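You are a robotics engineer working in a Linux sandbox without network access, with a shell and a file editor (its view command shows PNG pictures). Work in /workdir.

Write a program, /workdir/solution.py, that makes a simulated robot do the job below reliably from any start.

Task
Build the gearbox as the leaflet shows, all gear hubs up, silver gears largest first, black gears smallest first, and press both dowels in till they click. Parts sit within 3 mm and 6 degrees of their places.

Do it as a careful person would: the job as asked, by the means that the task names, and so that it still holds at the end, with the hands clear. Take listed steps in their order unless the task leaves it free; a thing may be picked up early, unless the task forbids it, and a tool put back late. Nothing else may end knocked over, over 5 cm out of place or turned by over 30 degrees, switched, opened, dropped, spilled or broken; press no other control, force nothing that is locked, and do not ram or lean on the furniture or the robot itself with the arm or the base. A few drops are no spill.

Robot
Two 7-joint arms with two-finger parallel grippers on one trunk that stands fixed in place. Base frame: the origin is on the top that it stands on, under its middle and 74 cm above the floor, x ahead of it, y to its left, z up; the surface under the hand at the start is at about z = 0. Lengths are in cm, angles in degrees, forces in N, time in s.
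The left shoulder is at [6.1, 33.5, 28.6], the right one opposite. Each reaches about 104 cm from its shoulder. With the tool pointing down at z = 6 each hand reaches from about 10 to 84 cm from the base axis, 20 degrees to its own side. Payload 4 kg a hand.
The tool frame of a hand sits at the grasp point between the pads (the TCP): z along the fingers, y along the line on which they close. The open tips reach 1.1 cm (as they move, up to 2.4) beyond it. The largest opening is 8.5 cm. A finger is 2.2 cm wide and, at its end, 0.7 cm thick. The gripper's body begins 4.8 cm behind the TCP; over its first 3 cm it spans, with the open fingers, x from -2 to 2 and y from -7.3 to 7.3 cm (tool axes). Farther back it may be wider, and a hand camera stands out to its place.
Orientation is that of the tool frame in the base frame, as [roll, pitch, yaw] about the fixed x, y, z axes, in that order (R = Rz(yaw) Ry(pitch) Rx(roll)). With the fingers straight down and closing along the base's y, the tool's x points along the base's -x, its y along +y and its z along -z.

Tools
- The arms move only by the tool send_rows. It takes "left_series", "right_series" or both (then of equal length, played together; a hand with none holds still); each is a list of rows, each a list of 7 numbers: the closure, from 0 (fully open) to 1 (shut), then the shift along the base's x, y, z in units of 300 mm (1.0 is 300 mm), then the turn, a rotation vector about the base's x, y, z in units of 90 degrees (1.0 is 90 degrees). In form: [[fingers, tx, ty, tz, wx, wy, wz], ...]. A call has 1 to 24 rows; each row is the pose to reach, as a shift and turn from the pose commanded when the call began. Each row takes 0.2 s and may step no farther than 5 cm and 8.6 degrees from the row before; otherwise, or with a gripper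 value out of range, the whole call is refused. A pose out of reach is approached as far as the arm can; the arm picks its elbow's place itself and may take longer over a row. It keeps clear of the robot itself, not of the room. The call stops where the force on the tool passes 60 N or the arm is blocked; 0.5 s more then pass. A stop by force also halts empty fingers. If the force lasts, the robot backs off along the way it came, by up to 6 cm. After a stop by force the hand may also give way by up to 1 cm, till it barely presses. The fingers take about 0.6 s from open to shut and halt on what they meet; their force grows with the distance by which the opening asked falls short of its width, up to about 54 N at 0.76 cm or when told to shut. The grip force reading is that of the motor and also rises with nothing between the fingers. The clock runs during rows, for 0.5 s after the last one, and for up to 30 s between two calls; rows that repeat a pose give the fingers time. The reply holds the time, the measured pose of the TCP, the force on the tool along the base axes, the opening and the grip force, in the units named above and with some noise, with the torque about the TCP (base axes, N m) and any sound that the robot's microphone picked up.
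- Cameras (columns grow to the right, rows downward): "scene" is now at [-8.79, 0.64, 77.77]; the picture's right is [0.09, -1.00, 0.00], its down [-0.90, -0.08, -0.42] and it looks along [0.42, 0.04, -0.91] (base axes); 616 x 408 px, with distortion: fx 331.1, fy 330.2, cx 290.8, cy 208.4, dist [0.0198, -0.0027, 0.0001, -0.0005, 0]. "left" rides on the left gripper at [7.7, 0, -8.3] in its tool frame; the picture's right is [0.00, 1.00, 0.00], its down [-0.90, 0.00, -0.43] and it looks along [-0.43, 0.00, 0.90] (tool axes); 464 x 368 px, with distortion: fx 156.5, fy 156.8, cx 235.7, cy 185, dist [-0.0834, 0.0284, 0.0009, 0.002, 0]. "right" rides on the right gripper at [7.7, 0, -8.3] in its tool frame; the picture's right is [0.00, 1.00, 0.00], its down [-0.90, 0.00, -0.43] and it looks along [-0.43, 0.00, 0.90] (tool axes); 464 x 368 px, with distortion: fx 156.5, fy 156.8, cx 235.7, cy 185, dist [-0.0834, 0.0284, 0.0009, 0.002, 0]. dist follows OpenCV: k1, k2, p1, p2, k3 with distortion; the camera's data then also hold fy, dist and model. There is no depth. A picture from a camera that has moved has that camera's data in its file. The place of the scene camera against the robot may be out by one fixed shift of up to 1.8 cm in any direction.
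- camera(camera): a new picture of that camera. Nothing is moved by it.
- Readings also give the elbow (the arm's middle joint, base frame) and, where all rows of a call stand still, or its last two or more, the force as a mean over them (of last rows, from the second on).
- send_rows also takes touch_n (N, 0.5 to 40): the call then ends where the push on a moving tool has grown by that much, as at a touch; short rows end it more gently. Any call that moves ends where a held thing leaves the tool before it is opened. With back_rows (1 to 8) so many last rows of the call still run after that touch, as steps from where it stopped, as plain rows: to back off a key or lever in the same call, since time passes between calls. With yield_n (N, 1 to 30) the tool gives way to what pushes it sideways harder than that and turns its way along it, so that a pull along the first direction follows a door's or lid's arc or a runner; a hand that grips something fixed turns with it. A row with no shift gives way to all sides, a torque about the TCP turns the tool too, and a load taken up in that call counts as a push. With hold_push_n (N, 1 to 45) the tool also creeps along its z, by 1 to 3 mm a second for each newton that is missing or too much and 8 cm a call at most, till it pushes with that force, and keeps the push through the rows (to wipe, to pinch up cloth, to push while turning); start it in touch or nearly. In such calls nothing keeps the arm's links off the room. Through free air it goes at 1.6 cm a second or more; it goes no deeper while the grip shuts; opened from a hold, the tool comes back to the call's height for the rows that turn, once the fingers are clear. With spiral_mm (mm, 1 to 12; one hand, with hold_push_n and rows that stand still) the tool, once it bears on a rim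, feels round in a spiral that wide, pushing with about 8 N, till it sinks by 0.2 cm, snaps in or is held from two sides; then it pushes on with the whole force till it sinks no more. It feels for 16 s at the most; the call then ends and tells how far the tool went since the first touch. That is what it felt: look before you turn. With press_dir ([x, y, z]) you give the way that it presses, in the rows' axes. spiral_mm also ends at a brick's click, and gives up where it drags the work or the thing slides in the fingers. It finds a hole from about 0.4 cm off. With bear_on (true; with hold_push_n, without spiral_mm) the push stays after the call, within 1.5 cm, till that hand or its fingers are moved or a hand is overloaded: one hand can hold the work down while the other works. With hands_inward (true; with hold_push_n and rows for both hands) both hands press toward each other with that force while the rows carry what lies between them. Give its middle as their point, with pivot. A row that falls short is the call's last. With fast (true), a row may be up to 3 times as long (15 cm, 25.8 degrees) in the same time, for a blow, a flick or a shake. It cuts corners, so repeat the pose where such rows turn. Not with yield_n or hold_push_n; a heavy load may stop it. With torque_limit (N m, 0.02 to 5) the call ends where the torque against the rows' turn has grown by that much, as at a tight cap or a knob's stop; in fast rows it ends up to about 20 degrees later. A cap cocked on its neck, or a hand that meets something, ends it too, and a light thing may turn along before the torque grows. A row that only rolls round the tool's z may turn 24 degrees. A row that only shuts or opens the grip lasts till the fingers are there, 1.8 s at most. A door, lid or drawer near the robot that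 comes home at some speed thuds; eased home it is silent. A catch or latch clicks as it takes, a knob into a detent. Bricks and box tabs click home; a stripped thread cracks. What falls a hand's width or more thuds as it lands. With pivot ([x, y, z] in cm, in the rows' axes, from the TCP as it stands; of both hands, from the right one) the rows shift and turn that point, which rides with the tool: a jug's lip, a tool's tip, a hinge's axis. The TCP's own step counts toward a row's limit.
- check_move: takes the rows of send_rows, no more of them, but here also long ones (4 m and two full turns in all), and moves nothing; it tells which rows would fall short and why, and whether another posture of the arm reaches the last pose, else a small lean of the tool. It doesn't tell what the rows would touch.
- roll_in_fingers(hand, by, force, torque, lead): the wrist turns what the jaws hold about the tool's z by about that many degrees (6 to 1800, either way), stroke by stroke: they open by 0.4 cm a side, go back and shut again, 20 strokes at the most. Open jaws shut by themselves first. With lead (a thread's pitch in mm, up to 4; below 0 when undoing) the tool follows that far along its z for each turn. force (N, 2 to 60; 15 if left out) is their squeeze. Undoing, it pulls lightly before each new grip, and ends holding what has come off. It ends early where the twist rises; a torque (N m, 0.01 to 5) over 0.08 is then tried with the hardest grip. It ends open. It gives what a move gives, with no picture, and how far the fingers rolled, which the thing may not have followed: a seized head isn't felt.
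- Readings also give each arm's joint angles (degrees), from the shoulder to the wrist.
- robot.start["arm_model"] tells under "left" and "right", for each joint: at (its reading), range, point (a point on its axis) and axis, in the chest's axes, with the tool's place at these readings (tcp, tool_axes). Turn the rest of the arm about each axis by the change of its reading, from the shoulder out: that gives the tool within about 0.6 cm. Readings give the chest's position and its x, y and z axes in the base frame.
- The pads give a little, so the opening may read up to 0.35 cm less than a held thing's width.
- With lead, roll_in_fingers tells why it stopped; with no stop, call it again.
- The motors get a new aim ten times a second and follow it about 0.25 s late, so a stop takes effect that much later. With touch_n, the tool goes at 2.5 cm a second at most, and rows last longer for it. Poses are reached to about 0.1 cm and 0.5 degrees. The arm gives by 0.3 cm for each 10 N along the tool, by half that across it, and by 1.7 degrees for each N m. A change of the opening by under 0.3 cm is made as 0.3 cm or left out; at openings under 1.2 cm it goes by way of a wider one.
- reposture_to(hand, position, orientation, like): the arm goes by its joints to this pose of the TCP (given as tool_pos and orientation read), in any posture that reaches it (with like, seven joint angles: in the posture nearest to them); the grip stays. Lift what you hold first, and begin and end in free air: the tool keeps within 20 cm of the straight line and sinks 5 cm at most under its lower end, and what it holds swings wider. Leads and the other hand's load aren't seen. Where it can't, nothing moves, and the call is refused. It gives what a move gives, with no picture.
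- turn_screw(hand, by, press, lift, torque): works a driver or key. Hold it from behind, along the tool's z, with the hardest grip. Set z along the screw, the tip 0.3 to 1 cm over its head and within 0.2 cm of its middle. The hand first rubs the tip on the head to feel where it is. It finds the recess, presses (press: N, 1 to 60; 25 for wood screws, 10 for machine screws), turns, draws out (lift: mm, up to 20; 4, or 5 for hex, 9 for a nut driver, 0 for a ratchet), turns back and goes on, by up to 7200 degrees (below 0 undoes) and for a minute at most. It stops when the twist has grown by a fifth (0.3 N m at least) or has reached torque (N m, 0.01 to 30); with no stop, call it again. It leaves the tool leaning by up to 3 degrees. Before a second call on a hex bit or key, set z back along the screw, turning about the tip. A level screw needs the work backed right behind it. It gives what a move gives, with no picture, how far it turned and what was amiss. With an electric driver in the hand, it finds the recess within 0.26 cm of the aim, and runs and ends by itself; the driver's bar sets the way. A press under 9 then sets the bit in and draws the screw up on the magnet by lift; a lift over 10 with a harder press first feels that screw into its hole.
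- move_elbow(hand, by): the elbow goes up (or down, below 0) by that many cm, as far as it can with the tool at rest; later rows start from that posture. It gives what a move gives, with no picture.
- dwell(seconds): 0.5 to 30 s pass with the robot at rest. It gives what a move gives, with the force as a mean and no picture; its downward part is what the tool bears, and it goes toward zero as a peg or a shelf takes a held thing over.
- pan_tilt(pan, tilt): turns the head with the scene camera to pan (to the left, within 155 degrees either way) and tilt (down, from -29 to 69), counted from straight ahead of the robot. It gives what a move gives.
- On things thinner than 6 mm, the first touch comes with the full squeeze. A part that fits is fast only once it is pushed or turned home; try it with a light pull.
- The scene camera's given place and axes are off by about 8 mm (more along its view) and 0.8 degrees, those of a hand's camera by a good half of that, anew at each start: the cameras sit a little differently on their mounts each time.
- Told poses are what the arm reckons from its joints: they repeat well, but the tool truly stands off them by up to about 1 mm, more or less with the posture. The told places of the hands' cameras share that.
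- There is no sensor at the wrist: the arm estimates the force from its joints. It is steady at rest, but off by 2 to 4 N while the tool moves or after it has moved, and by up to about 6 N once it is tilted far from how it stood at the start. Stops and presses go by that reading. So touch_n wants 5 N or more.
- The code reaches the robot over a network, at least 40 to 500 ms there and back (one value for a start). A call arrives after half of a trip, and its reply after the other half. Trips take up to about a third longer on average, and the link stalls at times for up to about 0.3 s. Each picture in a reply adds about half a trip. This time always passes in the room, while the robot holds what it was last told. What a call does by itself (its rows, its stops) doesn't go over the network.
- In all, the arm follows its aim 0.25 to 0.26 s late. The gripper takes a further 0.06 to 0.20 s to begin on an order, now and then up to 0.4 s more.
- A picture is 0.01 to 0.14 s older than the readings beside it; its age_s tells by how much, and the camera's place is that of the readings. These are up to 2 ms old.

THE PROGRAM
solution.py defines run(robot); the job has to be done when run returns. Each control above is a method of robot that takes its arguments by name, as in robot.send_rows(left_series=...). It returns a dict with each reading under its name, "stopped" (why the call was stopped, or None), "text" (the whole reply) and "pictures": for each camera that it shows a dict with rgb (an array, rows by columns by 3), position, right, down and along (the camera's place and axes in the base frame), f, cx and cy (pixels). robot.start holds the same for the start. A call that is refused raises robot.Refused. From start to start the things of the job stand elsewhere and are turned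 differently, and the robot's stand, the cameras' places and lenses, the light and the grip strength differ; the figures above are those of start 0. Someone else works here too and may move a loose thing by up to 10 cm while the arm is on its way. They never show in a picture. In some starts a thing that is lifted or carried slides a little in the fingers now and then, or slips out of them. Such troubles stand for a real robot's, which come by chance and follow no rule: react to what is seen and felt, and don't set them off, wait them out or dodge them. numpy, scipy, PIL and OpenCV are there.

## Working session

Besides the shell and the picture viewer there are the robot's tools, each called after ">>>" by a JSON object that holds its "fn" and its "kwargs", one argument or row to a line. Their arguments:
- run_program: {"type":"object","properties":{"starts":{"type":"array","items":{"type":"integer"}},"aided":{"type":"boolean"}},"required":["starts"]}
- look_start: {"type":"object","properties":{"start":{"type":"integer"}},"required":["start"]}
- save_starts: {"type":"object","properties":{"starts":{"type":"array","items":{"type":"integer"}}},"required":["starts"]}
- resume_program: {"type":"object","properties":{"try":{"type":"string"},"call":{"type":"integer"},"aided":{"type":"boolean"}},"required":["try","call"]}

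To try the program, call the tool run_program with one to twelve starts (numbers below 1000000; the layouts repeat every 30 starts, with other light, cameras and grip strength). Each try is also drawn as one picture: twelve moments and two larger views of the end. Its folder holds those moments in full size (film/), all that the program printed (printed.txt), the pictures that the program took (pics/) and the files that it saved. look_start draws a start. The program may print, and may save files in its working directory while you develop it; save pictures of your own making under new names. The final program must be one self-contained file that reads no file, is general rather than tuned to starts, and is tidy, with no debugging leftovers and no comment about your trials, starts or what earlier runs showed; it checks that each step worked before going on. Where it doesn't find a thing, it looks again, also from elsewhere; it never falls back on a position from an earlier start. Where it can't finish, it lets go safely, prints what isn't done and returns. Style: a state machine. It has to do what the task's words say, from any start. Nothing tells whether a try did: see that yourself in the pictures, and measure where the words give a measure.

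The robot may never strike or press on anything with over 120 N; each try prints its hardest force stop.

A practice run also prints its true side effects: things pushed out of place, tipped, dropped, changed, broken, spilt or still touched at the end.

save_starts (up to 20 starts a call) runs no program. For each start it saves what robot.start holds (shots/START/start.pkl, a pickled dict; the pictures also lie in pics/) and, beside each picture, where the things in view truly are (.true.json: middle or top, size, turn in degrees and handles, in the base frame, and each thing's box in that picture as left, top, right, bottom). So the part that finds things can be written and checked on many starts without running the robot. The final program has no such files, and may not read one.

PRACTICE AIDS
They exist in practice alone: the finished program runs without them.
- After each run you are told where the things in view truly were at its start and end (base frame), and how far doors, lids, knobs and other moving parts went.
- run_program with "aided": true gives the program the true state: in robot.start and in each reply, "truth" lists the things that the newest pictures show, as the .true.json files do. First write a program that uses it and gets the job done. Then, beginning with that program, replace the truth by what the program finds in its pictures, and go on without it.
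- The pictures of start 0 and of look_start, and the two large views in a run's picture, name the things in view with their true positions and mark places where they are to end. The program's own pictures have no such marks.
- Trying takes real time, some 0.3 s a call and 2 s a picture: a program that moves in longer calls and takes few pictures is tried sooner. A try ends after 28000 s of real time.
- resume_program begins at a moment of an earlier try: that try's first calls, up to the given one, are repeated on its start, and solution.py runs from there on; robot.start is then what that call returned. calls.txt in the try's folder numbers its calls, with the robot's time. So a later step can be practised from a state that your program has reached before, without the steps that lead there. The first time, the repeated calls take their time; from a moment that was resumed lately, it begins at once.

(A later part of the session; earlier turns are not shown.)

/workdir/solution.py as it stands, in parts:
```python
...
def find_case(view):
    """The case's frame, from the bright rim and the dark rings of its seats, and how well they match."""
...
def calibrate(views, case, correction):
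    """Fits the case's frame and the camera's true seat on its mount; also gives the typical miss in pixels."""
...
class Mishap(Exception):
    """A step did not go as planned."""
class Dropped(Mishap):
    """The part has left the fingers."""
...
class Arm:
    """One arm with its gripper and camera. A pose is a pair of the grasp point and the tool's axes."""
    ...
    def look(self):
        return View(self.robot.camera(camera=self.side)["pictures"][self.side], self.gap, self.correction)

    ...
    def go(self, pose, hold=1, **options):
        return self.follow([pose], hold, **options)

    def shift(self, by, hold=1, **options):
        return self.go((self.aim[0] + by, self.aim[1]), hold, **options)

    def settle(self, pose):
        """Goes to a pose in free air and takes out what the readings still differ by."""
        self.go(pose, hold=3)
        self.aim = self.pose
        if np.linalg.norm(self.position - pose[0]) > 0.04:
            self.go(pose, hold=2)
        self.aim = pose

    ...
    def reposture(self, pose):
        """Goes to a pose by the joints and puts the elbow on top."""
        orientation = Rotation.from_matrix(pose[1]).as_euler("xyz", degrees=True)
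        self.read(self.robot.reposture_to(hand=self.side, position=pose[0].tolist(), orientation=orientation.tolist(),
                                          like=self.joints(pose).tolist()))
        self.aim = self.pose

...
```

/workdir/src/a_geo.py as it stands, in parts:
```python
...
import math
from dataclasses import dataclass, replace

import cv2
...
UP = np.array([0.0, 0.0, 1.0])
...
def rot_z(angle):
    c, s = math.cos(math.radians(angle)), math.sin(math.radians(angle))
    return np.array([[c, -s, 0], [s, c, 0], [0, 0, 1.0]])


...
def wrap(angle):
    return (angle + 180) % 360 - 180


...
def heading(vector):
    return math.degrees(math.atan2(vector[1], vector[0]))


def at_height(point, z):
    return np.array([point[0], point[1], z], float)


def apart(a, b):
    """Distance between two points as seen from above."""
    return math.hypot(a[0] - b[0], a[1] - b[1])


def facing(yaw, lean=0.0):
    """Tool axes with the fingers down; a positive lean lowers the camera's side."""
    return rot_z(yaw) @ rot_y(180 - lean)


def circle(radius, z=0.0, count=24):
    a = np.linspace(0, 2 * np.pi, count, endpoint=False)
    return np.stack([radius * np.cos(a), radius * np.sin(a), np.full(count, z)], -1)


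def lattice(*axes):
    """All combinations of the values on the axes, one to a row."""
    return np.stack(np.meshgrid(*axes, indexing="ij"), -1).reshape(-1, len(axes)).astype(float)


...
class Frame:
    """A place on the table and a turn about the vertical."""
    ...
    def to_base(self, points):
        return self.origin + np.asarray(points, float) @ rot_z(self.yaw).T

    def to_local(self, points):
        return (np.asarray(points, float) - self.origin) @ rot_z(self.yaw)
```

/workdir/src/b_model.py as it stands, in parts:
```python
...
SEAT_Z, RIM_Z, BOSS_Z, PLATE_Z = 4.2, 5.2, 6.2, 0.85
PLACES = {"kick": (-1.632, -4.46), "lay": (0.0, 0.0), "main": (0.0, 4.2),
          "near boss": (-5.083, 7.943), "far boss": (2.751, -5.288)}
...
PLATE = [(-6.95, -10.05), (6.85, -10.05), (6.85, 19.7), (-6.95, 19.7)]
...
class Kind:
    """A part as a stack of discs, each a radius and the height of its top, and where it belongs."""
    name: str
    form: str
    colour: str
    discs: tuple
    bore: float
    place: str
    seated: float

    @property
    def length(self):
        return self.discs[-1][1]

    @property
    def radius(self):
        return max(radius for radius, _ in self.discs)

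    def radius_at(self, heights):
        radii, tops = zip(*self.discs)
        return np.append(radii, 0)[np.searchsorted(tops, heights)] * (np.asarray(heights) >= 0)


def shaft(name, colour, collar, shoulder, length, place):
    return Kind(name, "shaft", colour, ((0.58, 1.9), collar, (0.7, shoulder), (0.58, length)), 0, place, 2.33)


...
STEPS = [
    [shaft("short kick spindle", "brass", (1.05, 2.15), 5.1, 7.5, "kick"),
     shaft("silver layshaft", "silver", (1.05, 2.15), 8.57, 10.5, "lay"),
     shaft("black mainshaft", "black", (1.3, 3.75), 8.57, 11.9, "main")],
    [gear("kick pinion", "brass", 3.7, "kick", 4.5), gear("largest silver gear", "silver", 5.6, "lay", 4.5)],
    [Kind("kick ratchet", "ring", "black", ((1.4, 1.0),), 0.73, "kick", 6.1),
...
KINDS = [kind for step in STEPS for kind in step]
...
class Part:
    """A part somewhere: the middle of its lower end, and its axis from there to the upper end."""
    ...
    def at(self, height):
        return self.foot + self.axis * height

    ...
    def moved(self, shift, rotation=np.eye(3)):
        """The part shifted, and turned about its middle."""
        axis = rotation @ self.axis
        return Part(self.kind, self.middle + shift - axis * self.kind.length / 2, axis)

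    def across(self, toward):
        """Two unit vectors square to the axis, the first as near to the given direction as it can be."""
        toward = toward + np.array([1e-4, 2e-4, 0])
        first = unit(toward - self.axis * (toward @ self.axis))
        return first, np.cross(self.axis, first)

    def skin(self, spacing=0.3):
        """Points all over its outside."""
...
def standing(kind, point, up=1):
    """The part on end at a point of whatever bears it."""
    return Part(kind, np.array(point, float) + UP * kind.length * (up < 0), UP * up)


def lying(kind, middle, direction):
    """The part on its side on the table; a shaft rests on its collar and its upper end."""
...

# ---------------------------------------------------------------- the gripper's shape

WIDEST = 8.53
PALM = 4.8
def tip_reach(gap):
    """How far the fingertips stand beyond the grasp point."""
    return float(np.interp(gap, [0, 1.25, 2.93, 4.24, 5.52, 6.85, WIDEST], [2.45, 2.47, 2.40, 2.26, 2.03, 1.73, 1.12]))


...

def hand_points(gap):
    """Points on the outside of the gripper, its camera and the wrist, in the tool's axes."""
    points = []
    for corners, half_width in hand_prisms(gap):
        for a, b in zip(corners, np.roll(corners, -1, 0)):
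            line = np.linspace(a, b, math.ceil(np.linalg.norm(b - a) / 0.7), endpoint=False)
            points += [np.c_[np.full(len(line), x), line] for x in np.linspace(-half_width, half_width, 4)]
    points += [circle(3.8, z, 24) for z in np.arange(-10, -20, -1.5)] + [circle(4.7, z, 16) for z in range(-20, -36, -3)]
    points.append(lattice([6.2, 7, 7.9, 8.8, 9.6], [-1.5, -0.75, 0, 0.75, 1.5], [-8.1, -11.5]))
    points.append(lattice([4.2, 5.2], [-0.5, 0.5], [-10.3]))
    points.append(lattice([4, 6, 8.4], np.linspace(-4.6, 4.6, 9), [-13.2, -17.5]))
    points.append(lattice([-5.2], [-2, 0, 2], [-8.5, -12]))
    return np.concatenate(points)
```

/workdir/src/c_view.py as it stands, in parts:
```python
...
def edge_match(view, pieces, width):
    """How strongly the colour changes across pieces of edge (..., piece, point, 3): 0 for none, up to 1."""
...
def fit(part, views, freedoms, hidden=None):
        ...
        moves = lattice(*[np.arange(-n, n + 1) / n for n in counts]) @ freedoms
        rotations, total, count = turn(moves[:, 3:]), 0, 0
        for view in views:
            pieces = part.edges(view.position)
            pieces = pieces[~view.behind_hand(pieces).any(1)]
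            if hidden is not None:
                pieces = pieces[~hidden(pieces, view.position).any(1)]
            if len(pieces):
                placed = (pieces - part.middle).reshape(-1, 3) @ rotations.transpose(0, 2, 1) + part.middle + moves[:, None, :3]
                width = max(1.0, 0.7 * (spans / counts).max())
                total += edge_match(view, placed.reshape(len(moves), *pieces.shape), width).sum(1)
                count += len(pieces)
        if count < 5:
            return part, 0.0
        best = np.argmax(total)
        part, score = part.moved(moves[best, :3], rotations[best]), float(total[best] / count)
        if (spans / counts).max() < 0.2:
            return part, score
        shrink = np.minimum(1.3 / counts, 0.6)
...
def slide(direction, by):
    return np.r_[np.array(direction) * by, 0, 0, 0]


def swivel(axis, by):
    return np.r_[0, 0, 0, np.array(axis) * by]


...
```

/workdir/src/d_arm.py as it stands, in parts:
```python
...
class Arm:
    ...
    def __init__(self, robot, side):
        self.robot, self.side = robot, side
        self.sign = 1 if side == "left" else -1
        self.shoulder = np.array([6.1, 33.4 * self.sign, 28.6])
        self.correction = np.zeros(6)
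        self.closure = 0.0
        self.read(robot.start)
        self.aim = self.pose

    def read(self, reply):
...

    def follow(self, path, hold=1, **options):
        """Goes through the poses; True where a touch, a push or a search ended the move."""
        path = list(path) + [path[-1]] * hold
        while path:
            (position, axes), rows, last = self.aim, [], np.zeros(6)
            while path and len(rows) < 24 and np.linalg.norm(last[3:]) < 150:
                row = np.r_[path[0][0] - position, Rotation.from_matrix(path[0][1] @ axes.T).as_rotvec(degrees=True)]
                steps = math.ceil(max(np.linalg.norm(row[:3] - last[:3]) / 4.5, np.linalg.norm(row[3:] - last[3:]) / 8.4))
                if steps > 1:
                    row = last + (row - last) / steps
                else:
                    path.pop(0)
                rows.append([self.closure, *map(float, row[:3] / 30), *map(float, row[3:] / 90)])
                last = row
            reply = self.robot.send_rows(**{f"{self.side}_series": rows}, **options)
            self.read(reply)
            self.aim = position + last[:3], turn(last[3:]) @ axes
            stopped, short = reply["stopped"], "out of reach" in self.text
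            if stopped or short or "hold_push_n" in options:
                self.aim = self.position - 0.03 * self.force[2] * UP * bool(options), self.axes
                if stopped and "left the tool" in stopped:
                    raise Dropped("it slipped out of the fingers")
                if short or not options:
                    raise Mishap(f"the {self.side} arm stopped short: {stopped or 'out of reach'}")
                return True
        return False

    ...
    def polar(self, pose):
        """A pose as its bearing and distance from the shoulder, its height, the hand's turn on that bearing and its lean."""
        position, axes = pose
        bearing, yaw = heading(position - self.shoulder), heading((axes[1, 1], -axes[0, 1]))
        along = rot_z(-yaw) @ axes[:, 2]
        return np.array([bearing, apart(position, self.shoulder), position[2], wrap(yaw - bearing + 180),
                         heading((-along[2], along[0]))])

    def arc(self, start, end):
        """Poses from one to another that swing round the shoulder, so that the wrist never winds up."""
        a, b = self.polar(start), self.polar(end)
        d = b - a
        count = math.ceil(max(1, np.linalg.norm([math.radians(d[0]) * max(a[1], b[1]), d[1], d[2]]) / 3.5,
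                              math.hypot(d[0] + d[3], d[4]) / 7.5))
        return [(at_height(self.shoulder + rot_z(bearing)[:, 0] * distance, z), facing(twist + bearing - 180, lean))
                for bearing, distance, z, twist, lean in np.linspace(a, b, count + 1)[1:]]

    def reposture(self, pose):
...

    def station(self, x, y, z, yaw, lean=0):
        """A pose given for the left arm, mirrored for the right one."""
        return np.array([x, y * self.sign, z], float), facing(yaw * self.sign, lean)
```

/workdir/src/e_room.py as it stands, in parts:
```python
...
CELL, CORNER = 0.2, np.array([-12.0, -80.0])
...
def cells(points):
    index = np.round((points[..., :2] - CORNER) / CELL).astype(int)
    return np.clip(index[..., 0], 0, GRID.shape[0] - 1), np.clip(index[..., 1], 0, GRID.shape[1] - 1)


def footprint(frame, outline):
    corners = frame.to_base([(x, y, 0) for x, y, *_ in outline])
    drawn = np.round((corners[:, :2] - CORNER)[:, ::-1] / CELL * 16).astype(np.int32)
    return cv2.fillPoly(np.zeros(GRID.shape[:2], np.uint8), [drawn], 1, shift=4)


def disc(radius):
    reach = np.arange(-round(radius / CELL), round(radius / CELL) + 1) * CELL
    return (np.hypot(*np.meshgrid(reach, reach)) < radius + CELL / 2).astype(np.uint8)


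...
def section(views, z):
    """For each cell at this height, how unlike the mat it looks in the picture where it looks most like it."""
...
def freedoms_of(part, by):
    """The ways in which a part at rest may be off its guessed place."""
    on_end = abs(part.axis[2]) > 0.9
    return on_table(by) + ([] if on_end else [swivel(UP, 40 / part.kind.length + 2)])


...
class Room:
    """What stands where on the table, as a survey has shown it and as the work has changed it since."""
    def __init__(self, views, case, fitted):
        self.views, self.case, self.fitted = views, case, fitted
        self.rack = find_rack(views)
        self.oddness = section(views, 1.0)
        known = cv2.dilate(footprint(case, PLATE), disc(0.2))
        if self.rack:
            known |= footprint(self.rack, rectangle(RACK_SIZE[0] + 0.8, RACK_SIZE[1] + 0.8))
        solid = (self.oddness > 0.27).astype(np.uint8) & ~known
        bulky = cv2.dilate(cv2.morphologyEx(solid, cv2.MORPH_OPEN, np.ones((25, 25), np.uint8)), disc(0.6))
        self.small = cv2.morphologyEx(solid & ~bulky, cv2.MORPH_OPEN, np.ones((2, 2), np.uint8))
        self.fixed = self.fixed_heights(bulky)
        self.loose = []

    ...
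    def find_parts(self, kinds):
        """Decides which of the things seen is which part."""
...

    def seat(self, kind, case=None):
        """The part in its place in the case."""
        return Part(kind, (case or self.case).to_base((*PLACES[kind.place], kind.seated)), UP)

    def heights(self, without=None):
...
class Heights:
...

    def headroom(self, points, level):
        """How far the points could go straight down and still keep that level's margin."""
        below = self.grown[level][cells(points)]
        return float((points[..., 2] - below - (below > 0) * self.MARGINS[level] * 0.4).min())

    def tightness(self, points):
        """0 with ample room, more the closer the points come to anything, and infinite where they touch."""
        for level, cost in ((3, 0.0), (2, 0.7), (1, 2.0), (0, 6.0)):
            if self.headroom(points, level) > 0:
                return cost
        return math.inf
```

View /workdir/v/a.png

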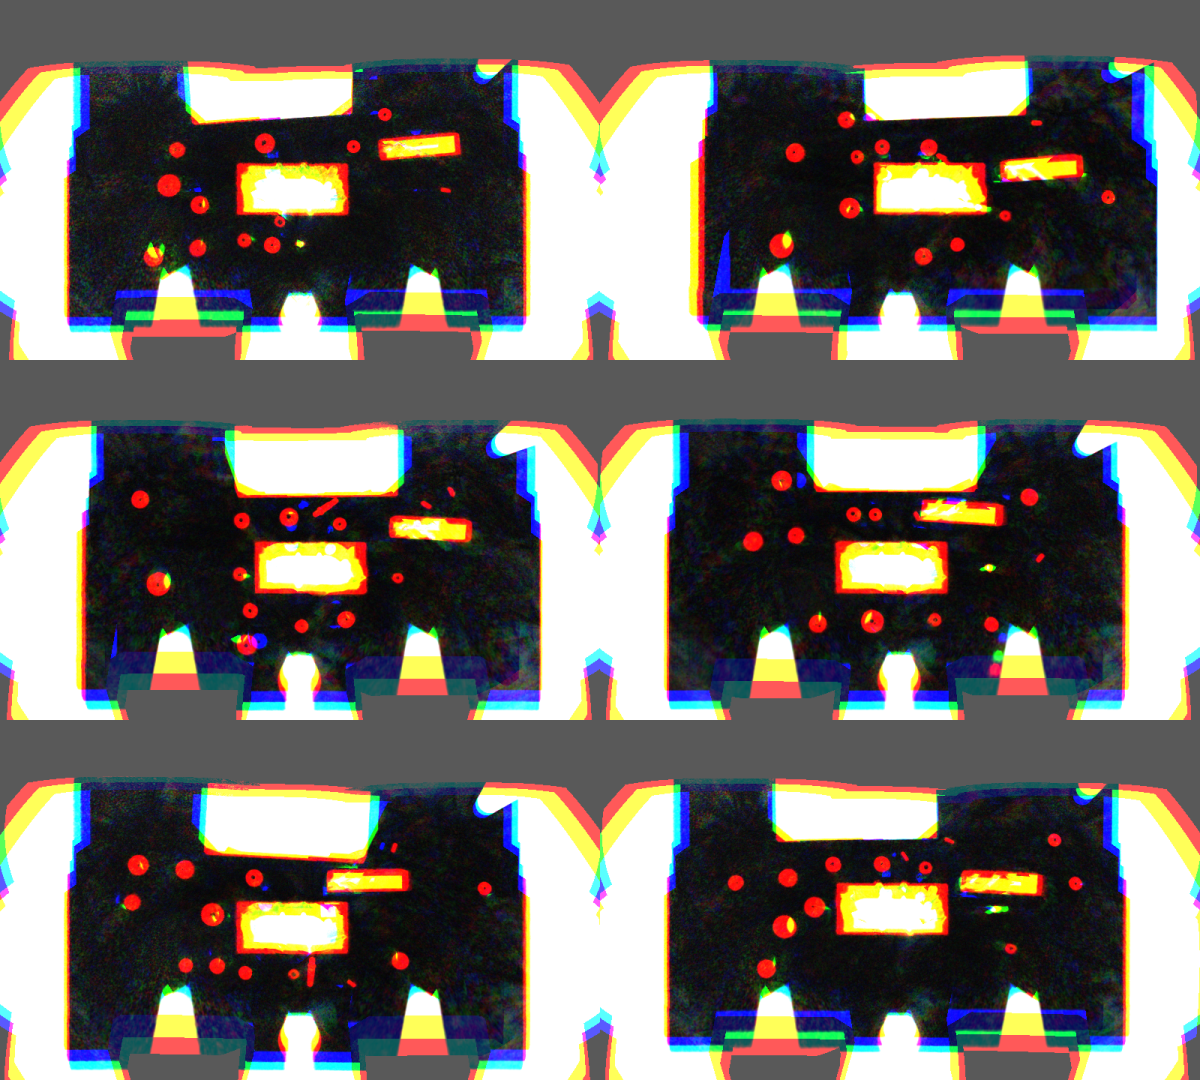

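View /workdir/v/b.png

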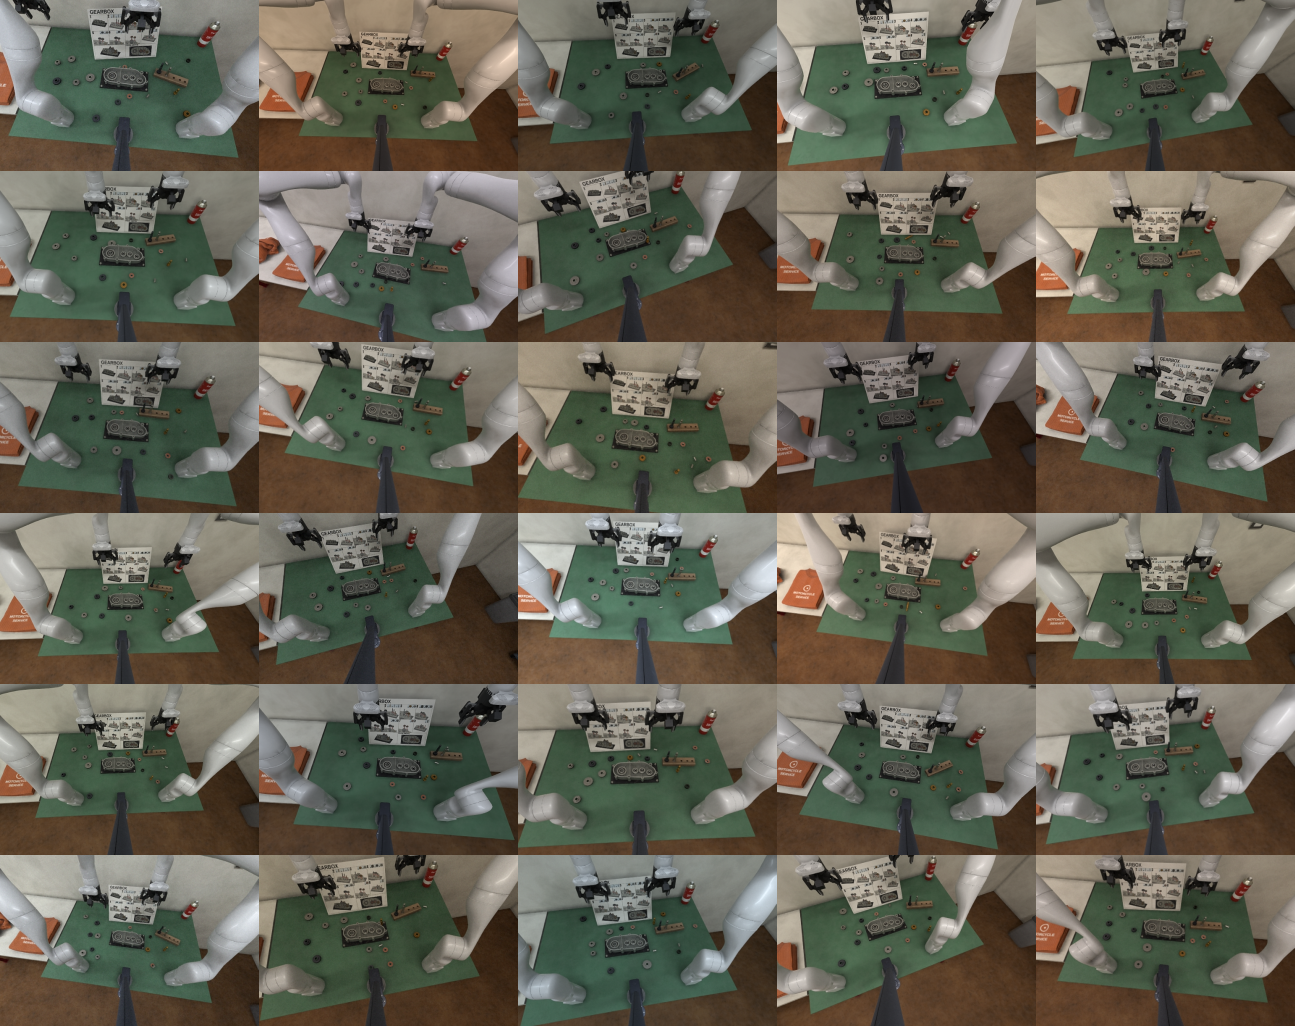

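```bash
cd /workdir && python - <<'E'
import re
p='src/a_geo.py'; s=open(p).read()
s=s.replace("from dataclasses import dataclass, replace\n","from collections import Counter\nfrom dataclasses import dataclass, replace\nfrom enum import Enum\nfrom functools import lru_cache\n")
s=s.replace('''def circle(radius''','''def raised(pose, by):
    return pose[0] + UP * by, pose[1]


def placed(points, pose):
    """Points given in the tool's axes, in the base frame."""
    return pose[0] + points @ pose[1].T


def circle(radius''')
open(p,'w').write(s)
p='src/b_model.py'; s=open(p).read()
s=s.replace("def hand_points(gap):","@lru_cache(None)\ndef hand_points(gap):").replace("np.linspace(-half_width, half_width, 4)","np.linspace(-half_width, half_width, 5)")
s=s.replace('''    def across(self, toward):''','''    def in_tool(self, pose):
        return Part(self.kind, (self.foot - pose[0]) @ pose[1], self.axis @ pose[1])

    def in_base(self, pose):
        return Part(self.kind, placed(self.foot, pose), pose[1] @ self.axis)

    def across(self, toward):''')
s=s.replace('''    def radius_at(self, heights):''','''    @property
    def is_rod(self):
        return self.form in ("shaft", "dowel")

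    @property
    def entry(self):
        """The height at which its lower end meets what takes it."""
        if self.is_rod:
            return SEAT_Z if self.form == "shaft" else BOSS_Z
        return next(shaft.seated + shaft.length for shaft in STEPS[0] if shaft.place == self.place)

    def radius_at(self, heights):''')
open(p,'w').write(s)
p='src/c_view.py'; s=open(p).read()
s=s.replace("                placed = (pieces","                moved = (pieces").replace("edge_match(view, placed.reshape","edge_match(view, moved.reshape")
open(p,'w').write(s)
p='src/e_room.py'; s=open(p).read()
s=s.replace('''        bulky = cv2.dilate(cv2.morphologyEx(solid, cv2.MORPH_OPEN, np.ones((25, 25), np.uint8)), disc(0.6))
''','''        bulky = cv2.morphologyEx(solid, cv2.MORPH_OPEN, np.ones((25, 25), np.uint8))
        tall = cv2.morphologyEx(solid & (section(views, 8.0) > 0.27), cv2.MORPH_OPEN, disc(1.2))
        bulky = cv2.dilate(bulky, disc(0.6)) | cv2.dilate(tall & cv2.dilate(bulky, disc(7)), disc(1.0))
''')
s=s.replace('''        for level, cost in ((3, 0.0), (2, 0.7), (1, 2.0), (0, 6.0)):
            if self.headroom(points, level) > 0:
                return cost
        return math.inf
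''','''        crowded = [(self.gaps(points, level) < 0).sum() for level in range(4)]
        return math.inf if crowded[0] else float(np.sqrt(crowded[1:]) @ (0.6, 0.2, 0.05))
''').replace('''    def headroom(self, points, level):
        """How far the points could go straight down and still keep that level's margin."""
        below = self.grown[level][cells(points)]
        return float((points[..., 2] - below - (below > 0) * self.MARGINS[level] * 0.4).min())
''','''    def gaps(self, points, level):
        """How far each point could go straight down and still keep that level's margin."""
        below = self.grown[level][cells(points)]
        return points[..., 2] - below - (below > 0) * self.MARGINS[level] * 0.4

    def headroom(self, points, level=0):
        return float(self.gaps(points, level).min())
''')
open(p,'w').write(s)
p='src/d_arm.py'; s=open(p).read()
s=s.replace('''    def arc(self, start, end):
        """Poses from one to another that swing round the shoulder, so that the wrist never winds up."""
        a, b = self.polar(start), self.polar(end)
        d = b - a
        count = math.ceil(max(1, np.linalg.norm([math.radians(d[0]) * max(a[1], b[1]), d[1], d[2]]) / 3.5,
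                              math.hypot(d[0] + d[3], d[4]) / 7.5))
        return [(at_height(self.shoulder + rot_z(bearing)[:, 0] * distance, z), facing(twist + bearing - 180, lean))
                for bearing, distance, z, twist, lean in np.linspace(a, b, count + 1)[1:]]
''','''    def arc(self, start, end, bulge=0.0, fineness=1):
        """Poses from one to another that swing round the shoulder, so that the wrist never winds up."""
        a, b = self.polar(start), self.polar(end)
        d = b - a
        length = np.linalg.norm([math.radians(d[0]) * max(a[1], b[1]), abs(d[1]) + 2 * abs(bulge), d[2]])
        shares = np.linspace(0, 1, fineness * math.ceil(max(1, length / 3.5, math.hypot(d[0] + d[3], d[4]) / 7.5)) + 1)
        steps = a + np.outer(shares, d) + np.outer(np.sin(np.pi * shares), (0, bulge, 0, 0, 0))
        return [(at_height(self.shoulder + rot_z(bearing)[:, 0] * distance, z), facing(twist + bearing - 180, lean))
                for bearing, distance, z, twist, lean in steps]
''')
s=s.replace('''        self.correction = np.zeros(6)
''','''        self.correction = np.zeros(6)
        self.case = None
''')
s=s.replace('''    def follow(self, path''','''    def effort(self, *poses):
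        """A cost for the most strained of the poses."""
        strain = max(map(self.strain, poses))
        return math.inf if strain >= 1 else 25 * max(strain - 0.6, 0) ** 2 + 0.5 * strain

    def follow(self, path''')
s=s.replace('''    def station(self''','''    def raise_elbow(self):
        if abs(self.angles[2]) > 35:
            self.read(self.robot.move_elbow(hand=self.side, by=20))

    def station(self''')
open(p,'w').write(s)
E
cat > src/f_plan.py <<'E'
# ---------------------------------------------------------------- planning

YAWS = range(0, 360, 15)
LEANS = (0, 12, -12, 24, -24, 34, -34)


@dataclass
class Grip:
    """A way for an arm to hold a part: the part in the tool's axes, and its width between the fingers."""
    arm: Arm
    held: Part
    width: float

    @property
    def opening(self):
        return round(self.width + (1.4 if self.held.kind.is_rod else 1.0), 1)

    @property
    def lean(self):
        """The lean of the hand at which the part stands upright."""
        return heading((-self.held.axis[2], -self.held.axis[0]))

    @property
    def hand(self):
        """Points on the hand with the fingers open and with them shut on the part."""
        return np.concatenate([hand_points(self.opening), hand_points(round(self.width, 1))])

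    @property
    def part(self):
        return self.held.in_base(self.arm.pose)

    def pose(self, part, yaw):
        """The hand's pose at this yaw that brings what it holds to the given part's place."""
        along = rot_z(-yaw) @ part.axis
        axes = facing(yaw, wrap(self.lean - heading((along[2], along[0]))))
        return part.middle - axes @ self.held.middle, axes


def pinches(part):
    """Where the fingertips can close on a part: the point, the part's width there, the leans that suit and a cost."""
    kind, up = part.kind, part.axis * np.sign(part.axis[2] + 1e-6)
    if not kind.is_rod:
        yield part.at(0.5) - up * 0.38, 2 * kind.radius, LEANS, 0.0
        if kind.form == "gear" and part.axis[2] > 0.9:
            yield part.at(1.08), 2 * kind.discs[1][0], (0,), 4.0
    elif abs(part.axis[2]) > 0.7:
        yield part.middle + up * (kind.length / 2 - (1.6 if kind.form == "shaft" else 0.9)), 2 * kind.discs[-1][0], LEANS, 0.0
    elif kind.form == "shaft":
        yield part.at(max(kind.discs[1][1] + 1.45, 0.45 * kind.length)) - UP * 0.7, 2 * kind.discs[2][0], LEANS, 0.0
    else:
        yield part.at(0.05) - UP * 0.48, 2 * kind.radius, LEANS, 0.0


def pinching(arm, part, point, width, axes, sidelong=0.0):
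    """The grip that has the fingertips at the point."""
    return Grip(arm, part.in_tool((point - axes @ (sidelong, 0, tip_reach(width)), axes)), width)


def grips(arm, part, heights):
    """Every way in which the arm can take the part where it is: the cost, the grip and the hand's yaw."""
    tilted = abs(part.axis[2]) < 0.97
    yaws = [heading(part.axis), heading(-part.axis)] if tilted else YAWS
    ways = [part] + [Part(part.kind, part.at(part.kind.length), -part.axis)] * (part.kind.form not in ("shaft", "gear"))
    for way in ways if tilted else [max(ways, key=lambda way: way.axis[2])]:
        for point, width, leans, cost in pinches(way):
            for yaw, lean in lattice(yaws, leans):
                sidelong = 0.0 if part.kind.is_rod else float(np.clip(lean / 40, -0.5, 0.5))
                grip = pinching(arm, way, point, width, facing(yaw, lean), sidelong)
                pose = grip.pose(way, yaw)
                effort = arm.effort(pose, raised(pose, 6))
                if effort == math.inf:
                    continue
                hand = placed(grip.hand, pose)
                lift = max(0.0, 0.11 - heights.headroom(hand))
                if lift < 0.4:
                    grip.held = way.in_tool(raised(pose, lift))
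                    yield cost + effort + abs(lean) / 15 + 4 * lift + heights.tightness(hand + UP * lift), grip, yaw


def seating(grip, seat, heights):
    """The best way to bring the held part to its seat: the cost, the yaw, and how far above it the hand has to stop."""
    best, most = (math.inf, 0, 0), {"gear": 2.0, "ring": 1.5, "bearing": 0.6}.get(seat.kind.form, 0.2)
    if abs(grip.lean) > 45:
        return best
    for yaw in YAWS:
        pose = grip.pose(seat, yaw)
        effort = grip.arm.effort(pose, raised(pose, 16 - seat.foot[2]))
        if effort < math.inf:
            hand = placed(grip.hand, pose)
            short = max(0.0, 0.01 - heights.headroom(hand))
            if short < most:
                best = min(best, (effort + 0.5 * short + heights.tightness(hand + UP * short), yaw, short))
    return best


def route(arm, start, goal, points, heights, case=None):
    """The lowest clear way between two poses, as its cost and its poses; with a case given it shuns passing over that."""
    best = (math.inf, None)
    for bulge in (0, 6, -6, 12, -12):
        level_way = arm.arc(raised(start, -start[0][2]), raised(goal, -goal[0][2]), bulge, fineness=3)
        swept = np.array([placed(points, pose) for pose in level_way])
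        track = np.array([pose[0] for pose in level_way])
        steps = np.linalg.norm(np.diff(track, axis=0), axis=1)
        over_case = steps @ (footprint(case, circle(1.5)[0] * 0 + np.c_[PLATE, np.zeros(4)])[cells(track[1:])] > 0) if case else 0
        for level, caution in ((3, 0.0), (1, 3.0)):
            z = max(0.8 - heights.headroom(swept, level), min(start[0][2], goal[0][2]))
            way = [(at_height(position, z), axes) for position, axes in level_way[::3]]
            climb = max(z - start[0][2], 0) + max(z - goal[0][2], 0)
            cost = caution + 0.15 * climb + 0.03 * steps.sum() + 0.25 * over_case + arm.effort(*way)
            if cost < best[0]:
                best = cost, way[:1] + way + way[-1:] + [goal]
    return best
E
echo
```

```text
(no output)
```

```bash
cd /workdir && python - <<'E'
p='src/f_plan.py'; s=open(p).read()
s=s[:s.index("def route(")]
s+='''def can_hand_over(grip):
    """Whether the other hand can take the part from this grip and have it upright."""
    kind = grip.held.kind
    if kind.is_rod:
        return abs(grip.lean - 90) < (8 if kind.form == "dowel" else 15) and grip.held.at(kind.length)[0] < -2.1
    return kind.form == "gear" and abs(grip.lean) > 150


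def meetings(grip, taker, heights):
    """Places for a handover, the best first: the cost, the giver's pose, the taker's grip and its yaw."""
    giver, kind, found = grip.arm, grip.held.kind, []
    upright = standing(kind, (0, 0, 0))
    point, width, *_ = list(pinches(upright))[-1]
    taking = pinching(taker, upright, point, width, facing(0))
    for x, y, z, aside in lattice(range(14, 43, 7), range(-24, 25, 8), (15, 19, 24, 30), range(-60, 61, 15)):
        yaw = aside - 90 * giver.sign
        axis = UP if kind.is_rod else rot_z(yaw)[:, 0]
        part = Part(kind, np.array([x, y, z]) - axis * kind.length / 2, axis)
        giving = grip.pose(part, yaw)
        cost = giver.effort(giving, backed(giving, 5))
        if cost < math.inf:
            cost += 0.15 * z + 3 * over_case(giver.case, part.middle, margin=4) + heights.tightness(placed(grip.hand, giving))
            for other_yaw in (yaw - 90, yaw + 90) if kind.is_rod else (yaw + 180,):
                pose = taking.pose(part, other_yaw)
                total = cost + taker.effort(pose, backed(pose, 5)) + heights.tightness(placed(taking.hand, pose))
                found += [(total, giving, taking, other_yaw)] * bool(total < math.inf)
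    return sorted(found, key=lambda meeting: meeting[0])


def over_case(case, points, margin=0.5):
    local = case.to_local(points)[..., :2]
    return ((local > np.min(PLATE, 0) - margin) & (local < np.max(PLATE, 0) + margin)).all(-1)


def route(arm, start, goal, points, heights, loaded):
    """The best clear way between two poses, as its cost and its poses; a load is kept low, and beside the case."""
    best, ends = (math.inf, None), (start[0][2], goal[0][2])
    for bulge in (0, 6, -6, 12, -12):
        level_way = arm.arc(raised(start, -ends[0]), raised(goal, -ends[1]), bulge, fineness=3)
        swept = np.array([placed(points, pose) for pose in level_way])
        track = np.array([position for position, _ in level_way])
        length = np.linalg.norm(np.diff(track, axis=0), axis=1) @ (1 + 8 * loaded * over_case(arm.case, track[1:]))
        for level, caution in ((3, 0.0), (1, 3.0)):
            z = max(0.8 - heights.headroom(swept, level), min(ends) if loaded else min(max(ends), 20))
            way = [raised(pose, z) for pose in level_way[::3]]
            cost = caution + 0.15 * (max(z - ends[0], 0) + max(z - ends[1], 0)) + 0.03 * length + arm.effort(*way[1:])
            if cost < best[0]:
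                best = cost, way[:1] + way + way[-1:] + [goal]
    return best
'''
open(p,'w').write(s)
p='src/a_geo.py'; s=open(p).read()
s=s.replace('''def placed(''','''def backed(pose, by):
    """The pose drawn back along its fingers."""
    return pose[0] - pose[1][:, 2] * by, pose[1]


def placed(''')
open(p,'w').write(s)
E
cat > src/g_job.py <<'E'
# ---------------------------------------------------------------- the job

# Stations of the left hand as x, y, z, yaw and lean; the right hand's are their mirror images.
PARK = (30, 58, 32, 215, 0)
CASE_LOOKS = [(24, 2, 30, 180, 0), (30, 12, 32, 180, 0), (20, -8, 32, 160, 0)]
TOUR = [(11, 8, 22, 100, 20), (26, 2, 22, 180, 0), (44, 12, 22, 180, 0), (48, 40, 22, 115, 0), (22, 33, 22, 180, 25),
        (30, 52, 22, 215, 0), (10, 58, 22, 260, 25)]
MOST_TRIES = 7

State = Enum("State", "SET_UP SURVEY CHOOSE PICK HAND_OVER SET_ASIDE INSERT PRESS RECOVER FINISH END")


class Job:
    """The state machine: each state is a method that returns the next state."""

    def __init__(self, robot):
        self.robot = robot
        self.arms = [Arm(robot, "left"), Arm(robot, "right")]
        self.room = None
        self.fitted = []
        self.kind = None        # the part in work,
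        self.grip = None        # how it is or will be held,
        self.yaw = 0.0          # and the hand's yaw for taking it or seating it
        self.in_hand = False
        self.tries = Counter()
        self.bad_grips = []

    def run(self):
        state = State.SET_UP
        while state is not State.END:
            try:
                state = getattr(self, state.name.lower())()
            except (Mishap, self.robot.Refused) as trouble:
                print(f"{state.name} {self.kind.name if self.kind else ''}: {trouble}")
                self.in_hand &= not isinstance(trouble, Dropped)
                self.tries[self.kind] += 1
                state = State.END if state is State.FINISH else State.RECOVER
        undone = [f"{kind.name} ({kind.place})" for kind in KINDS if kind not in self.fitted]
        print("Not fitted: " + ", ".join(undone) if undone else "The gearbox is built.")

    # ---- moving about

    def other(self, arm):
        return self.arms[arm is self.arms[0]]

    def travel(self, arm, goal):
        """Moves the hand, with what it holds, to a pose by a clear way."""
        loaded = self.in_hand and arm is self.grip.arm
        points = self.loaded_hand() if loaded else hand_points(round(arm.gap, 1))
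        way = route(arm, arm.aim, goal, points, self.room.heights(), loaded)[1]
        if way is None:
            raise Mishap(f"no clear way for the {arm.side} arm")
        arm.raise_elbow()
        arm.follow(way, hold=3)

    def loaded_hand(self):
        return np.concatenate([hand_points(round(self.grip.width, 1)), self.grip.held.skin(0.7)])

    def park(self, arm):
        if np.linalg.norm(arm.position - arm.station(*PARK)[0]) > 1:
            self.travel(arm, arm.station(*PARK))

    def look_from(self, arm, pose):
        arm.follow(arm.arc(arm.aim, pose), hold=3)
        return arm.look()

    def tour(self, arm, stations):
        """Pictures from above all that stands on the table; the arm ends parked."""
        arm.shift(UP * max(22 - arm.position[2], 0))
        arm.grip(0)
        arm.raise_elbow()
        views = [self.look_from(arm, arm.station(*station)) for station in stations]
        arm.follow(arm.arc(arm.aim, arm.station(*PARK)))
        return views

    # ---- finding things

    def set_up(self):
        """Finds the case, and from its marks how each hand's camera truly sits."""
        for arm in self.arms:
            arm.shift(UP * (36 - arm.position[2]))
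            arm.reposture(arm.station(*PARK))
        views = []
        for arm in self.arms:
            arm.grip(0)
            for station in CASE_LOOKS:
                high = [self.look_from(arm, arm.station(*station))]
                score, case = find_case(high[0])
                if score > 0.08:
                    break
            else:
                raise Mishap("the case is not in sight")
            close = []
            for z, yaw in ((22, 180), (13, 195), (12, 90), (13, 20), (22, 90)):
                axes = facing(yaw * arm.sign)
                (high if z > 20 else close).append(self.look_from(arm, (case.to_base((0, 3, z)) - 4 * axes[:, 0], axes)))
            around = self.tour(arm, TOUR)
            case, correction, _ = calibrate(high, case, np.zeros(6))
            for _ in range(2):
                case, correction, miss = calibrate(high + close + around, case, correction)
            if miss > 0.5:
                raise Mishap(f"the {arm.side} camera's pictures of the case do not agree")
            arm.case, arm.correction = case, correction
            views += high + close + around
        self.map_room(views)
        return State.CHOOSE

    def survey(self):
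        arms = sorted(self.arms, key=lambda arm: -np.linalg.norm(arm.position - arm.station(*PARK)[0]))
        self.park(arms[1])
        self.map_room([view for arm in arms for view in self.tour(arm, TOUR)])
        return State.CHOOSE

    def map_room(self, views):
        left, right = (arm.case for arm in self.arms)
        self.room = Room(views, Frame((left.origin + right.origin) / 2, (left.yaw + right.yaw) / 2), self.fitted)
        self.room.find_parts([kind for kind in KINDS if kind not in self.fitted])

    def check_hold(self):
        """Looks at how the part sits in the fingers now."""
        arm = self.grip.arm
        if arm.gap < self.grip.width - 0.6:
            raise Dropped("the fingers are empty")
        x, y, z = arm.axes.T
        part, score = fit(self.grip.part, [arm.look()], [slide(x, 1.0), slide(z, 1.0), swivel(y, 12)])
        self.grip.held = part.in_tool(arm.pose)

    # ---- the states of one part

    def after(self, grip, heights):
        """What has to follow once the part is held so, and the cost of that."""
        cost = seating(grip, self.room.seat(grip.held.kind), heights)[0]
        return min([(cost, State.INSERT), (6.0 if can_hand_over(grip) else math.inf, State.HAND_OVER), (25.0, State.SET_ASIDE)],
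                   key=lambda option: option[0])

    def best_grip(self, part):
        """The grip and yaw for taking a part at the least cost, counting what follows; None where there is none."""
        heights, later, best = self.room.heights(without=part), {}, (math.inf, None)
        for cost, grip, yaw in (option for arm in self.arms for option in grips(arm, part, heights)):
            key = grip.arm, round(grip.lean), grip.width
            if key not in later:
                later[key] = self.after(grip, heights)[0]
            cost += later[key] + 5 * sum(arm is grip.arm and kind == part.kind and abs(wrap(yaw - bad_yaw)) < 25
                                         for arm, kind, bad_yaw in self.bad_grips)
            if cost < best[0]:
                best = cost, (grip, yaw)
        return best[1]

    def choose(self):
        """Takes up the next part of the leaflet's first unfinished step."""
        pending = next((left for step in STEPS if (left := [kind for kind in step if kind not in self.fitted])), [])
        if not pending:
            return State.FINISH
        for self.kind in pending:
            part = self.room.part(self.kind)
            if part and (plan := self.best_grip(part)):
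                self.grip, self.yaw = plan
                return State.PICK
        raise Mishap("no finger room at it" if part else "it is not in sight")

    def pick(self):
        grip, arm, part = self.grip, self.grip.arm, self.room.part(self.kind)
        self.bad_grips.append((arm, self.kind, self.yaw))
        pose = grip.pose(part, self.yaw)
        clear = 1.5 + part.skin()[:, 2].max() - placed(grip.hand, pose)[:, 2].min()
        self.park(self.other(arm))
        arm.grip(grip.opening)
        self.travel(arm, raised(pose, clear))
        view = arm.look()
        seen, score = fit(part, [view], freedoms_of(part, 1.0))
        if score < 0.15:
            raise Mishap("it is not where it was seen")
        tilted = abs(part.axis[2]) < 0.97
        pose = grip.pose(seen, self.yaw + tilted * wrap(heading(seen.axis) - heading(part.axis)))
        arm.settle(raised(pose, clear))
        if arm.go(pose, hold=2, touch_n=7):
            raise Mishap("the fingers met something on the way down")
        arm.grip(0)
        if not -0.5 < arm.gap - grip.width < 0.25:
            gap = arm.gap
            arm.grip(max(grip.opening, gap + 1))
            raise Mishap(f"the fingers closed to {gap:.2f} cm, not to {grip.width:.2f}")
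        self.bad_grips.pop()
        self.room.loose.remove(part)
        self.in_hand = True
        return self.after(grip, self.room.heights())[1]

    def hand_over(self):
        """Stands a lying rod on end, or turns a gear over, by passing it to the other hand."""
        giver, taker, heights = self.grip.arm, self.other(self.grip.arm), self.room.heights()
        for _, giving, taking, yaw in meetings(self.grip, taker, heights)[:40]:
            if route(giver, giver.aim, giving, self.loaded_hand(), heights, True)[1]:
                break
        else:
            return State.SET_ASIDE
        taker.grip(taking.opening)
        self.travel(giver, giving)
        self.check_hold()
        if not can_hand_over(self.grip):
            return State.SET_ASIDE
        if self.kind.is_rod:
            giving = self.grip.pose(standing(self.kind, self.grip.part.foot), heading(giving[1][:, 2]))
        giver.settle(giving)
        part = self.grip.part
        part = part.moved(taker.case.to_base(giver.case.to_local(part.middle)) - part.middle)
        pose = taking.pose(part, yaw)
        self.travel(taker, backed(pose, 12))
        taker.settle(backed(pose, 2.5))
        if taker.go(pose, hold=2, touch_n=7):
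            taker.go(backed(pose, 12))
            raise Mishap("the hands met")
        taker.grip(0)
        if abs(taker.gap - taking.width) > 0.4:
            taker.grip(taking.opening)
            taker.go(backed(pose, 12))
            raise Mishap("the other hand did not get hold of it")
        giver.grip(self.grip.opening + 0.8)
        self.grip = taking
        giver.go(backed(giving, 6))
        self.park(giver)
        return State.INSERT

    def set_aside(self):
        """Puts the part down on a free place, to be taken anew."""
        grip, arm, heights = self.grip, self.grip.arm, self.room.heights()
        self.tries[self.kind] += 1
        self.park(self.other(arm))
        lean = min((wrap(grip.lean - rest) for rest in ((0, 90, -90) if self.kind.is_rod else (0, 180))), key=abs)
        options = []
        for spot in self.room.free_spots():
            for yaw in YAWS:
                axes = facing(yaw, lean)
                pose = spot - axes @ grip.held.middle, axes
                pose = raised(pose, -placed(self.loaded_hand(), pose)[:, 2].min())
                axis = axes @ grip.held.axis
                retaking = pose[0], facing(heading(axis) if abs(axis[2]) < 0.7 else 180)
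                cost = arm.effort(pose) + min(each.effort(retaking) for each in self.arms) + 0.02 * apart(spot, arm.position)
                options.append((cost + heights.tightness(placed(grip.hand, raised(pose, 0.2))), pose))
        pose = min(options, key=lambda option: option[0])[1]
        self.travel(arm, raised(pose, 1.5))
        self.let_go(1.6)
        self.room.loose.append(at_rest(grip.held.in_base(pose)))
        return State.CHOOSE if self.tries[self.kind] < MOST_TRIES else State.FINISH

    def let_go(self, depth):
        """Lowers the part till something bears it, and opens the fingers."""
        arm = self.grip.arm
        arm.shift(-UP * depth, touch_n=6)
        arm.grip(self.grip.opening)
        self.in_hand = False
        arm.shift(UP * 4)

    def approach(self):
        """Brings the part to the side of the case, looks at it there, and gives the way to seat it."""
        grip, arm, heights = self.grip, self.grip.arm, self.room.heights()
        seat, options = self.room.seat(self.kind, arm.case), []
        above = grip.pose(seat.moved(UP * (self.kind.entry + 0.8 - self.kind.seated)), seating(grip, seat, heights)[1])
        for side in (-11.5, 11.5):
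            beside = above[0] + at_height(arm.case.to_base((side, PLACES[self.kind.place][1], 0)) - seat.foot, 0), above[1]
            cost, way = route(arm, beside, above, self.loaded_hand(), heights, True)
            if way:
                options.append((cost + route(arm, arm.aim, way[0], self.loaded_hand(), heights, True)[0], way[0]))
        self.travel(arm, min(options, key=lambda option: option[0], default=(0, above))[1])
        self.check_hold()
        return seating(grip, seat, heights)

    def insert(self):
        grip, arm, kind = self.grip, self.grip.arm, self.kind
        seat = self.room.seat(kind, arm.case)
        for attempt in range(3):
            cost, self.yaw, short = self.approach()
            if cost == math.inf:
                return State.SET_ASIDE
            above, home = (grip.pose(seat.moved(UP * by), self.yaw) for by in (kind.entry + 0.8 - kind.seated, short or -0.3))
            self.travel(arm, above)
            arm.settle(above)
            touched = arm.go(home, hold=2, touch_n=8)
            if attempt and kind.entry - grip.part.foot[2] < 0.15:
                arm.go(arm.aim, hold=3, hold_push_n=10, spiral_mm=5, press_dir=[0, 0, -1])
            if touched and grip.part.foot[2] > kind.seated + short + 0.2 and kind.entry - grip.part.foot[2] > 0.1:
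                arm.go((at_height(arm.aim[0], home[0][2]), arm.aim[1]), hold=2, touch_n=18)
            if kind.entry - grip.part.foot[2] > (0.25 if kind.form == "dowel" else 0.6):
                break
            arm.go((at_height(arm.aim[0], above[0][2]), arm.aim[1]))
        else:
            raise Mishap("it does not go in")
        seated = abs(grip.part.foot[2] - kind.seated) < 0.2 and kind.form not in ("bearing", "dowel")
        arm.grip(grip.opening)
        self.in_hand = False
        self.fitted.append(kind)
        arm.go((at_height(arm.aim[0], above[0][2] + 1.5), arm.aim[1]))
        return State.CHOOSE if seated else State.PRESS

    def press(self):
        """Pushes the part home with the fingertips, and feels that it is there."""
        arm, kind = self.grip.arm, self.kind
        gap = 0.0 if kind.is_rod else 1.6
        top = self.room.seat(kind, arm.case).at(kind.length) + UP * tip_reach(gap)
        above = at_height(top, max(top[2] + 2.5, kind.entry + 4)), facing(self.yaw)
        self.fitted.remove(kind)
        arm.shift(UP * max(above[0][2] - arm.position[2], 0))
        arm.grip(gap)
        arm.settle(above)
        if not arm.go((top - UP * 0.5, above[1]), hold=2, touch_n=8):
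            raise Mishap("it is not in its place")
        clicked = False
        while arm.force[2] < 50 and arm.position[2] > top[2] - 0.5:
            home = arm.position[2] < top[2] + 0.2
            if clicked or home and arm.force[2] > {"dowel": 45, "bearing": 25}.get(kind.form, -9):
                break
            arm.shift(-UP * 0.2, hold=2)
            clicked = kind.form == "dowel" and "snap" in arm.text
        proud = arm.position[2] - top[2]
        arm.go(above)
        if abs(proud) > 0.3:
            raise Mishap(f"it stands {proud:.2f} cm proud")
        self.fitted.append(kind)
        return State.CHOOSE

    # ---- trouble and the end

    def recover(self):
        if self.tries[self.kind] >= MOST_TRIES:
            return State.FINISH
        if self.room is None:
            return State.SET_UP
        return State.SET_ASIDE if self.in_hand else State.SURVEY

    def finish(self):
        if self.in_hand:
            self.let_go(30)
        for arm in self.arms:
            self.park(arm)
        return State.END


def run(robot):
    Job(robot).run()
E
python - <<'E'
p='/workdir/src/e_room.py'; s=open(p).read()
s=s.replace('''    def seat(self, kind''','''    def part(self, kind):
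        return next((part for part in self.loose if part.kind == kind), None)

    def free_spots(self):
        """Places on the table with the most room around them."""
        room = cv2.distanceTransform((self.heights().bare == 0).astype(np.uint8), cv2.DIST_L2, 5) * CELL
        spots = lattice(range(22, 50, 3), range(-48, 49, 4), [0])
        return spots[np.argsort(-np.minimum(room[cells(spots)], 7) + 0.02 * np.abs(spots[:, 1]))[:16]]

    def seat(self, kind''')
open(p,'w').write(s)
p='/workdir/src/b_model.py'; s=open(p).read()
s=s.replace("@dataclass\nclass Part:","@dataclass(eq=False)\nclass Part:")
s=s.replace('''

# ---------------------------------------------------------------- the gripper's shape''','''

def at_rest(part):
    """How a part that is let go so comes to lie on the table."""
    if part.kind.is_rod and abs(part.axis[2]) < 0.7:
        return lying(part.kind, part.middle, heading(part.axis))
    return standing(part.kind, at_height(part.middle, 0), np.sign(part.axis[2]))


# ---------------------------------------------------------------- the gripper's shape''')
open(p,'w').write(s)
E
cat > rec.py <<'E'


# ---- development recorder
import pickle as _pk, time as _time, sys as _sys
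np.set_printoptions(precision=2,suppress=True,linewidth=200)
class _Rec:
    def __init__(s,r): s.r=r; s.start=r.start; s.Refused=r.Refused; s.n=0; s.calls=0; s.last=r.start; s.truth=[]; s.job=None
    def tag(s):
        f=_sys._getframe(); names=[]
        while f:
            if isinstance(f.f_locals.get('self'),Job) and f.f_code.co_name not in('run','<listcomp>','<genexpr>'): names.append(f.f_code.co_name)
            f=f.f_back
        return '.'.join(names[::-1])
    def __getattr__(s,name):
        f=getattr(s.r,name)
        def call(**kw):
            r=f(**kw); s.calls+=1; J=s.job; kn=J.kind.name if J and J.kind else ''
            if name=='camera':
                s.n+=1; T=r.get('truth'); s.truth=(T['things'] if isinstance(T,dict) else T) or []
                ex={}
                if J:
                    ex=dict(kind=(J.kind.name,J.kind.place) if J.kind else None,fitted=[(k.name,k.place) for k in J.fitted],held=(J.grip.held.foot,J.grip.held.axis,J.grip.width) if J.grip else None,
                        loose=[(p.kind.name,p.kind.place,p.foot,p.axis) for p in J.room.loose] if J.room else [],call=s.calls)
                    for a in J.arms:
                        if a.case: _pk.dump((a.case.origin,a.case.yaw,a.correction),open(a.side+'.cal','wb'))
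                _pk.dump(dict(pictures=r['pictures'],truth=s.truth,tag=s.tag(),ex=ex,state={k:v for k,v in s.last.items() if k not in('pictures','truth')}),open('p%03d.pkl'%s.n,'wb'))
                with open('moves.txt','a') as o: print(s.calls,'PIC',s.n,s.tag(),file=o)
            elif name!='check_move':
                s.last=r
                h=kw.get('hand') or ('left' if 'left_series' in kw else 'right')
                ex=[l[:150] for l in r['text'].split('\n') if not l.startswith(('left_','right_','chest','head','time','left joints','right joints'))]
                foot=''
                if J and J.in_hand and J.grip.arm.side==h:
                    foot='foot %.2f'%J.grip.held.in_base((np.array(r[h+'_tool_pos']),Rotation.from_euler('xyz',r[h+'_orientation'],degrees=True).as_matrix())).foot[2]
                with open('moves.txt','a') as o: print(s.calls,r['time'],s.tag(),'['+kn+']',h[0],name[:4],{k:v for k,v in kw.items() if k in('touch_n','hold_push_n','spiral_mm')} or '',r[h+'_tool_pos'],[round(x) for x in r[h+'_orientation']],'F',r[h+'_ft_force'],'gap',r[h+'_finger_gap'],foot,'j',[round(x) for x in r[h+'_joint angles']],ex or '',file=o)
            return r
        return call
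def run(robot):
    R=_Rec(robot); R.job=J=Job(R)
    try: J.run()
    finally:
        for a in J.arms:
            if a.case: _pk.dump((a.case.origin,a.case.yaw,a.correction),open(a.side+'.cal','wb'))
        print('time',R.last['time'],'calls',R.calls,'pics',R.n,'cpu %.0f'%_time.process_time())
E
cat > build.sh <<'E'
#!/bin/bash
cd /workdir; cat_src(){ for f in src/[a-g]_*.py; do python - "$f" <<'P'
import sys; print(open(sys.argv[1]).read().rstrip('\n')+'\n\n')
P
done; }
cat_src | python -c "import sys; print(sys.stdin.read().rstrip('\n'))" > solution.py
if [ "$1" != final ]; then cat "$@" rec.py >> solution.py; fi
python -m py_compile solution.py && wc -l solution.py
E
chmod +x build.sh
cat > only_survey.py <<'E'

Job.choose=lambda self:(print(len(self.room.loose)),State.END)[1]
E
./build.sh only_survey.py; python -m pyflakes solution.py 2>/dev/null | head
```

```text
1415 solution.py
```

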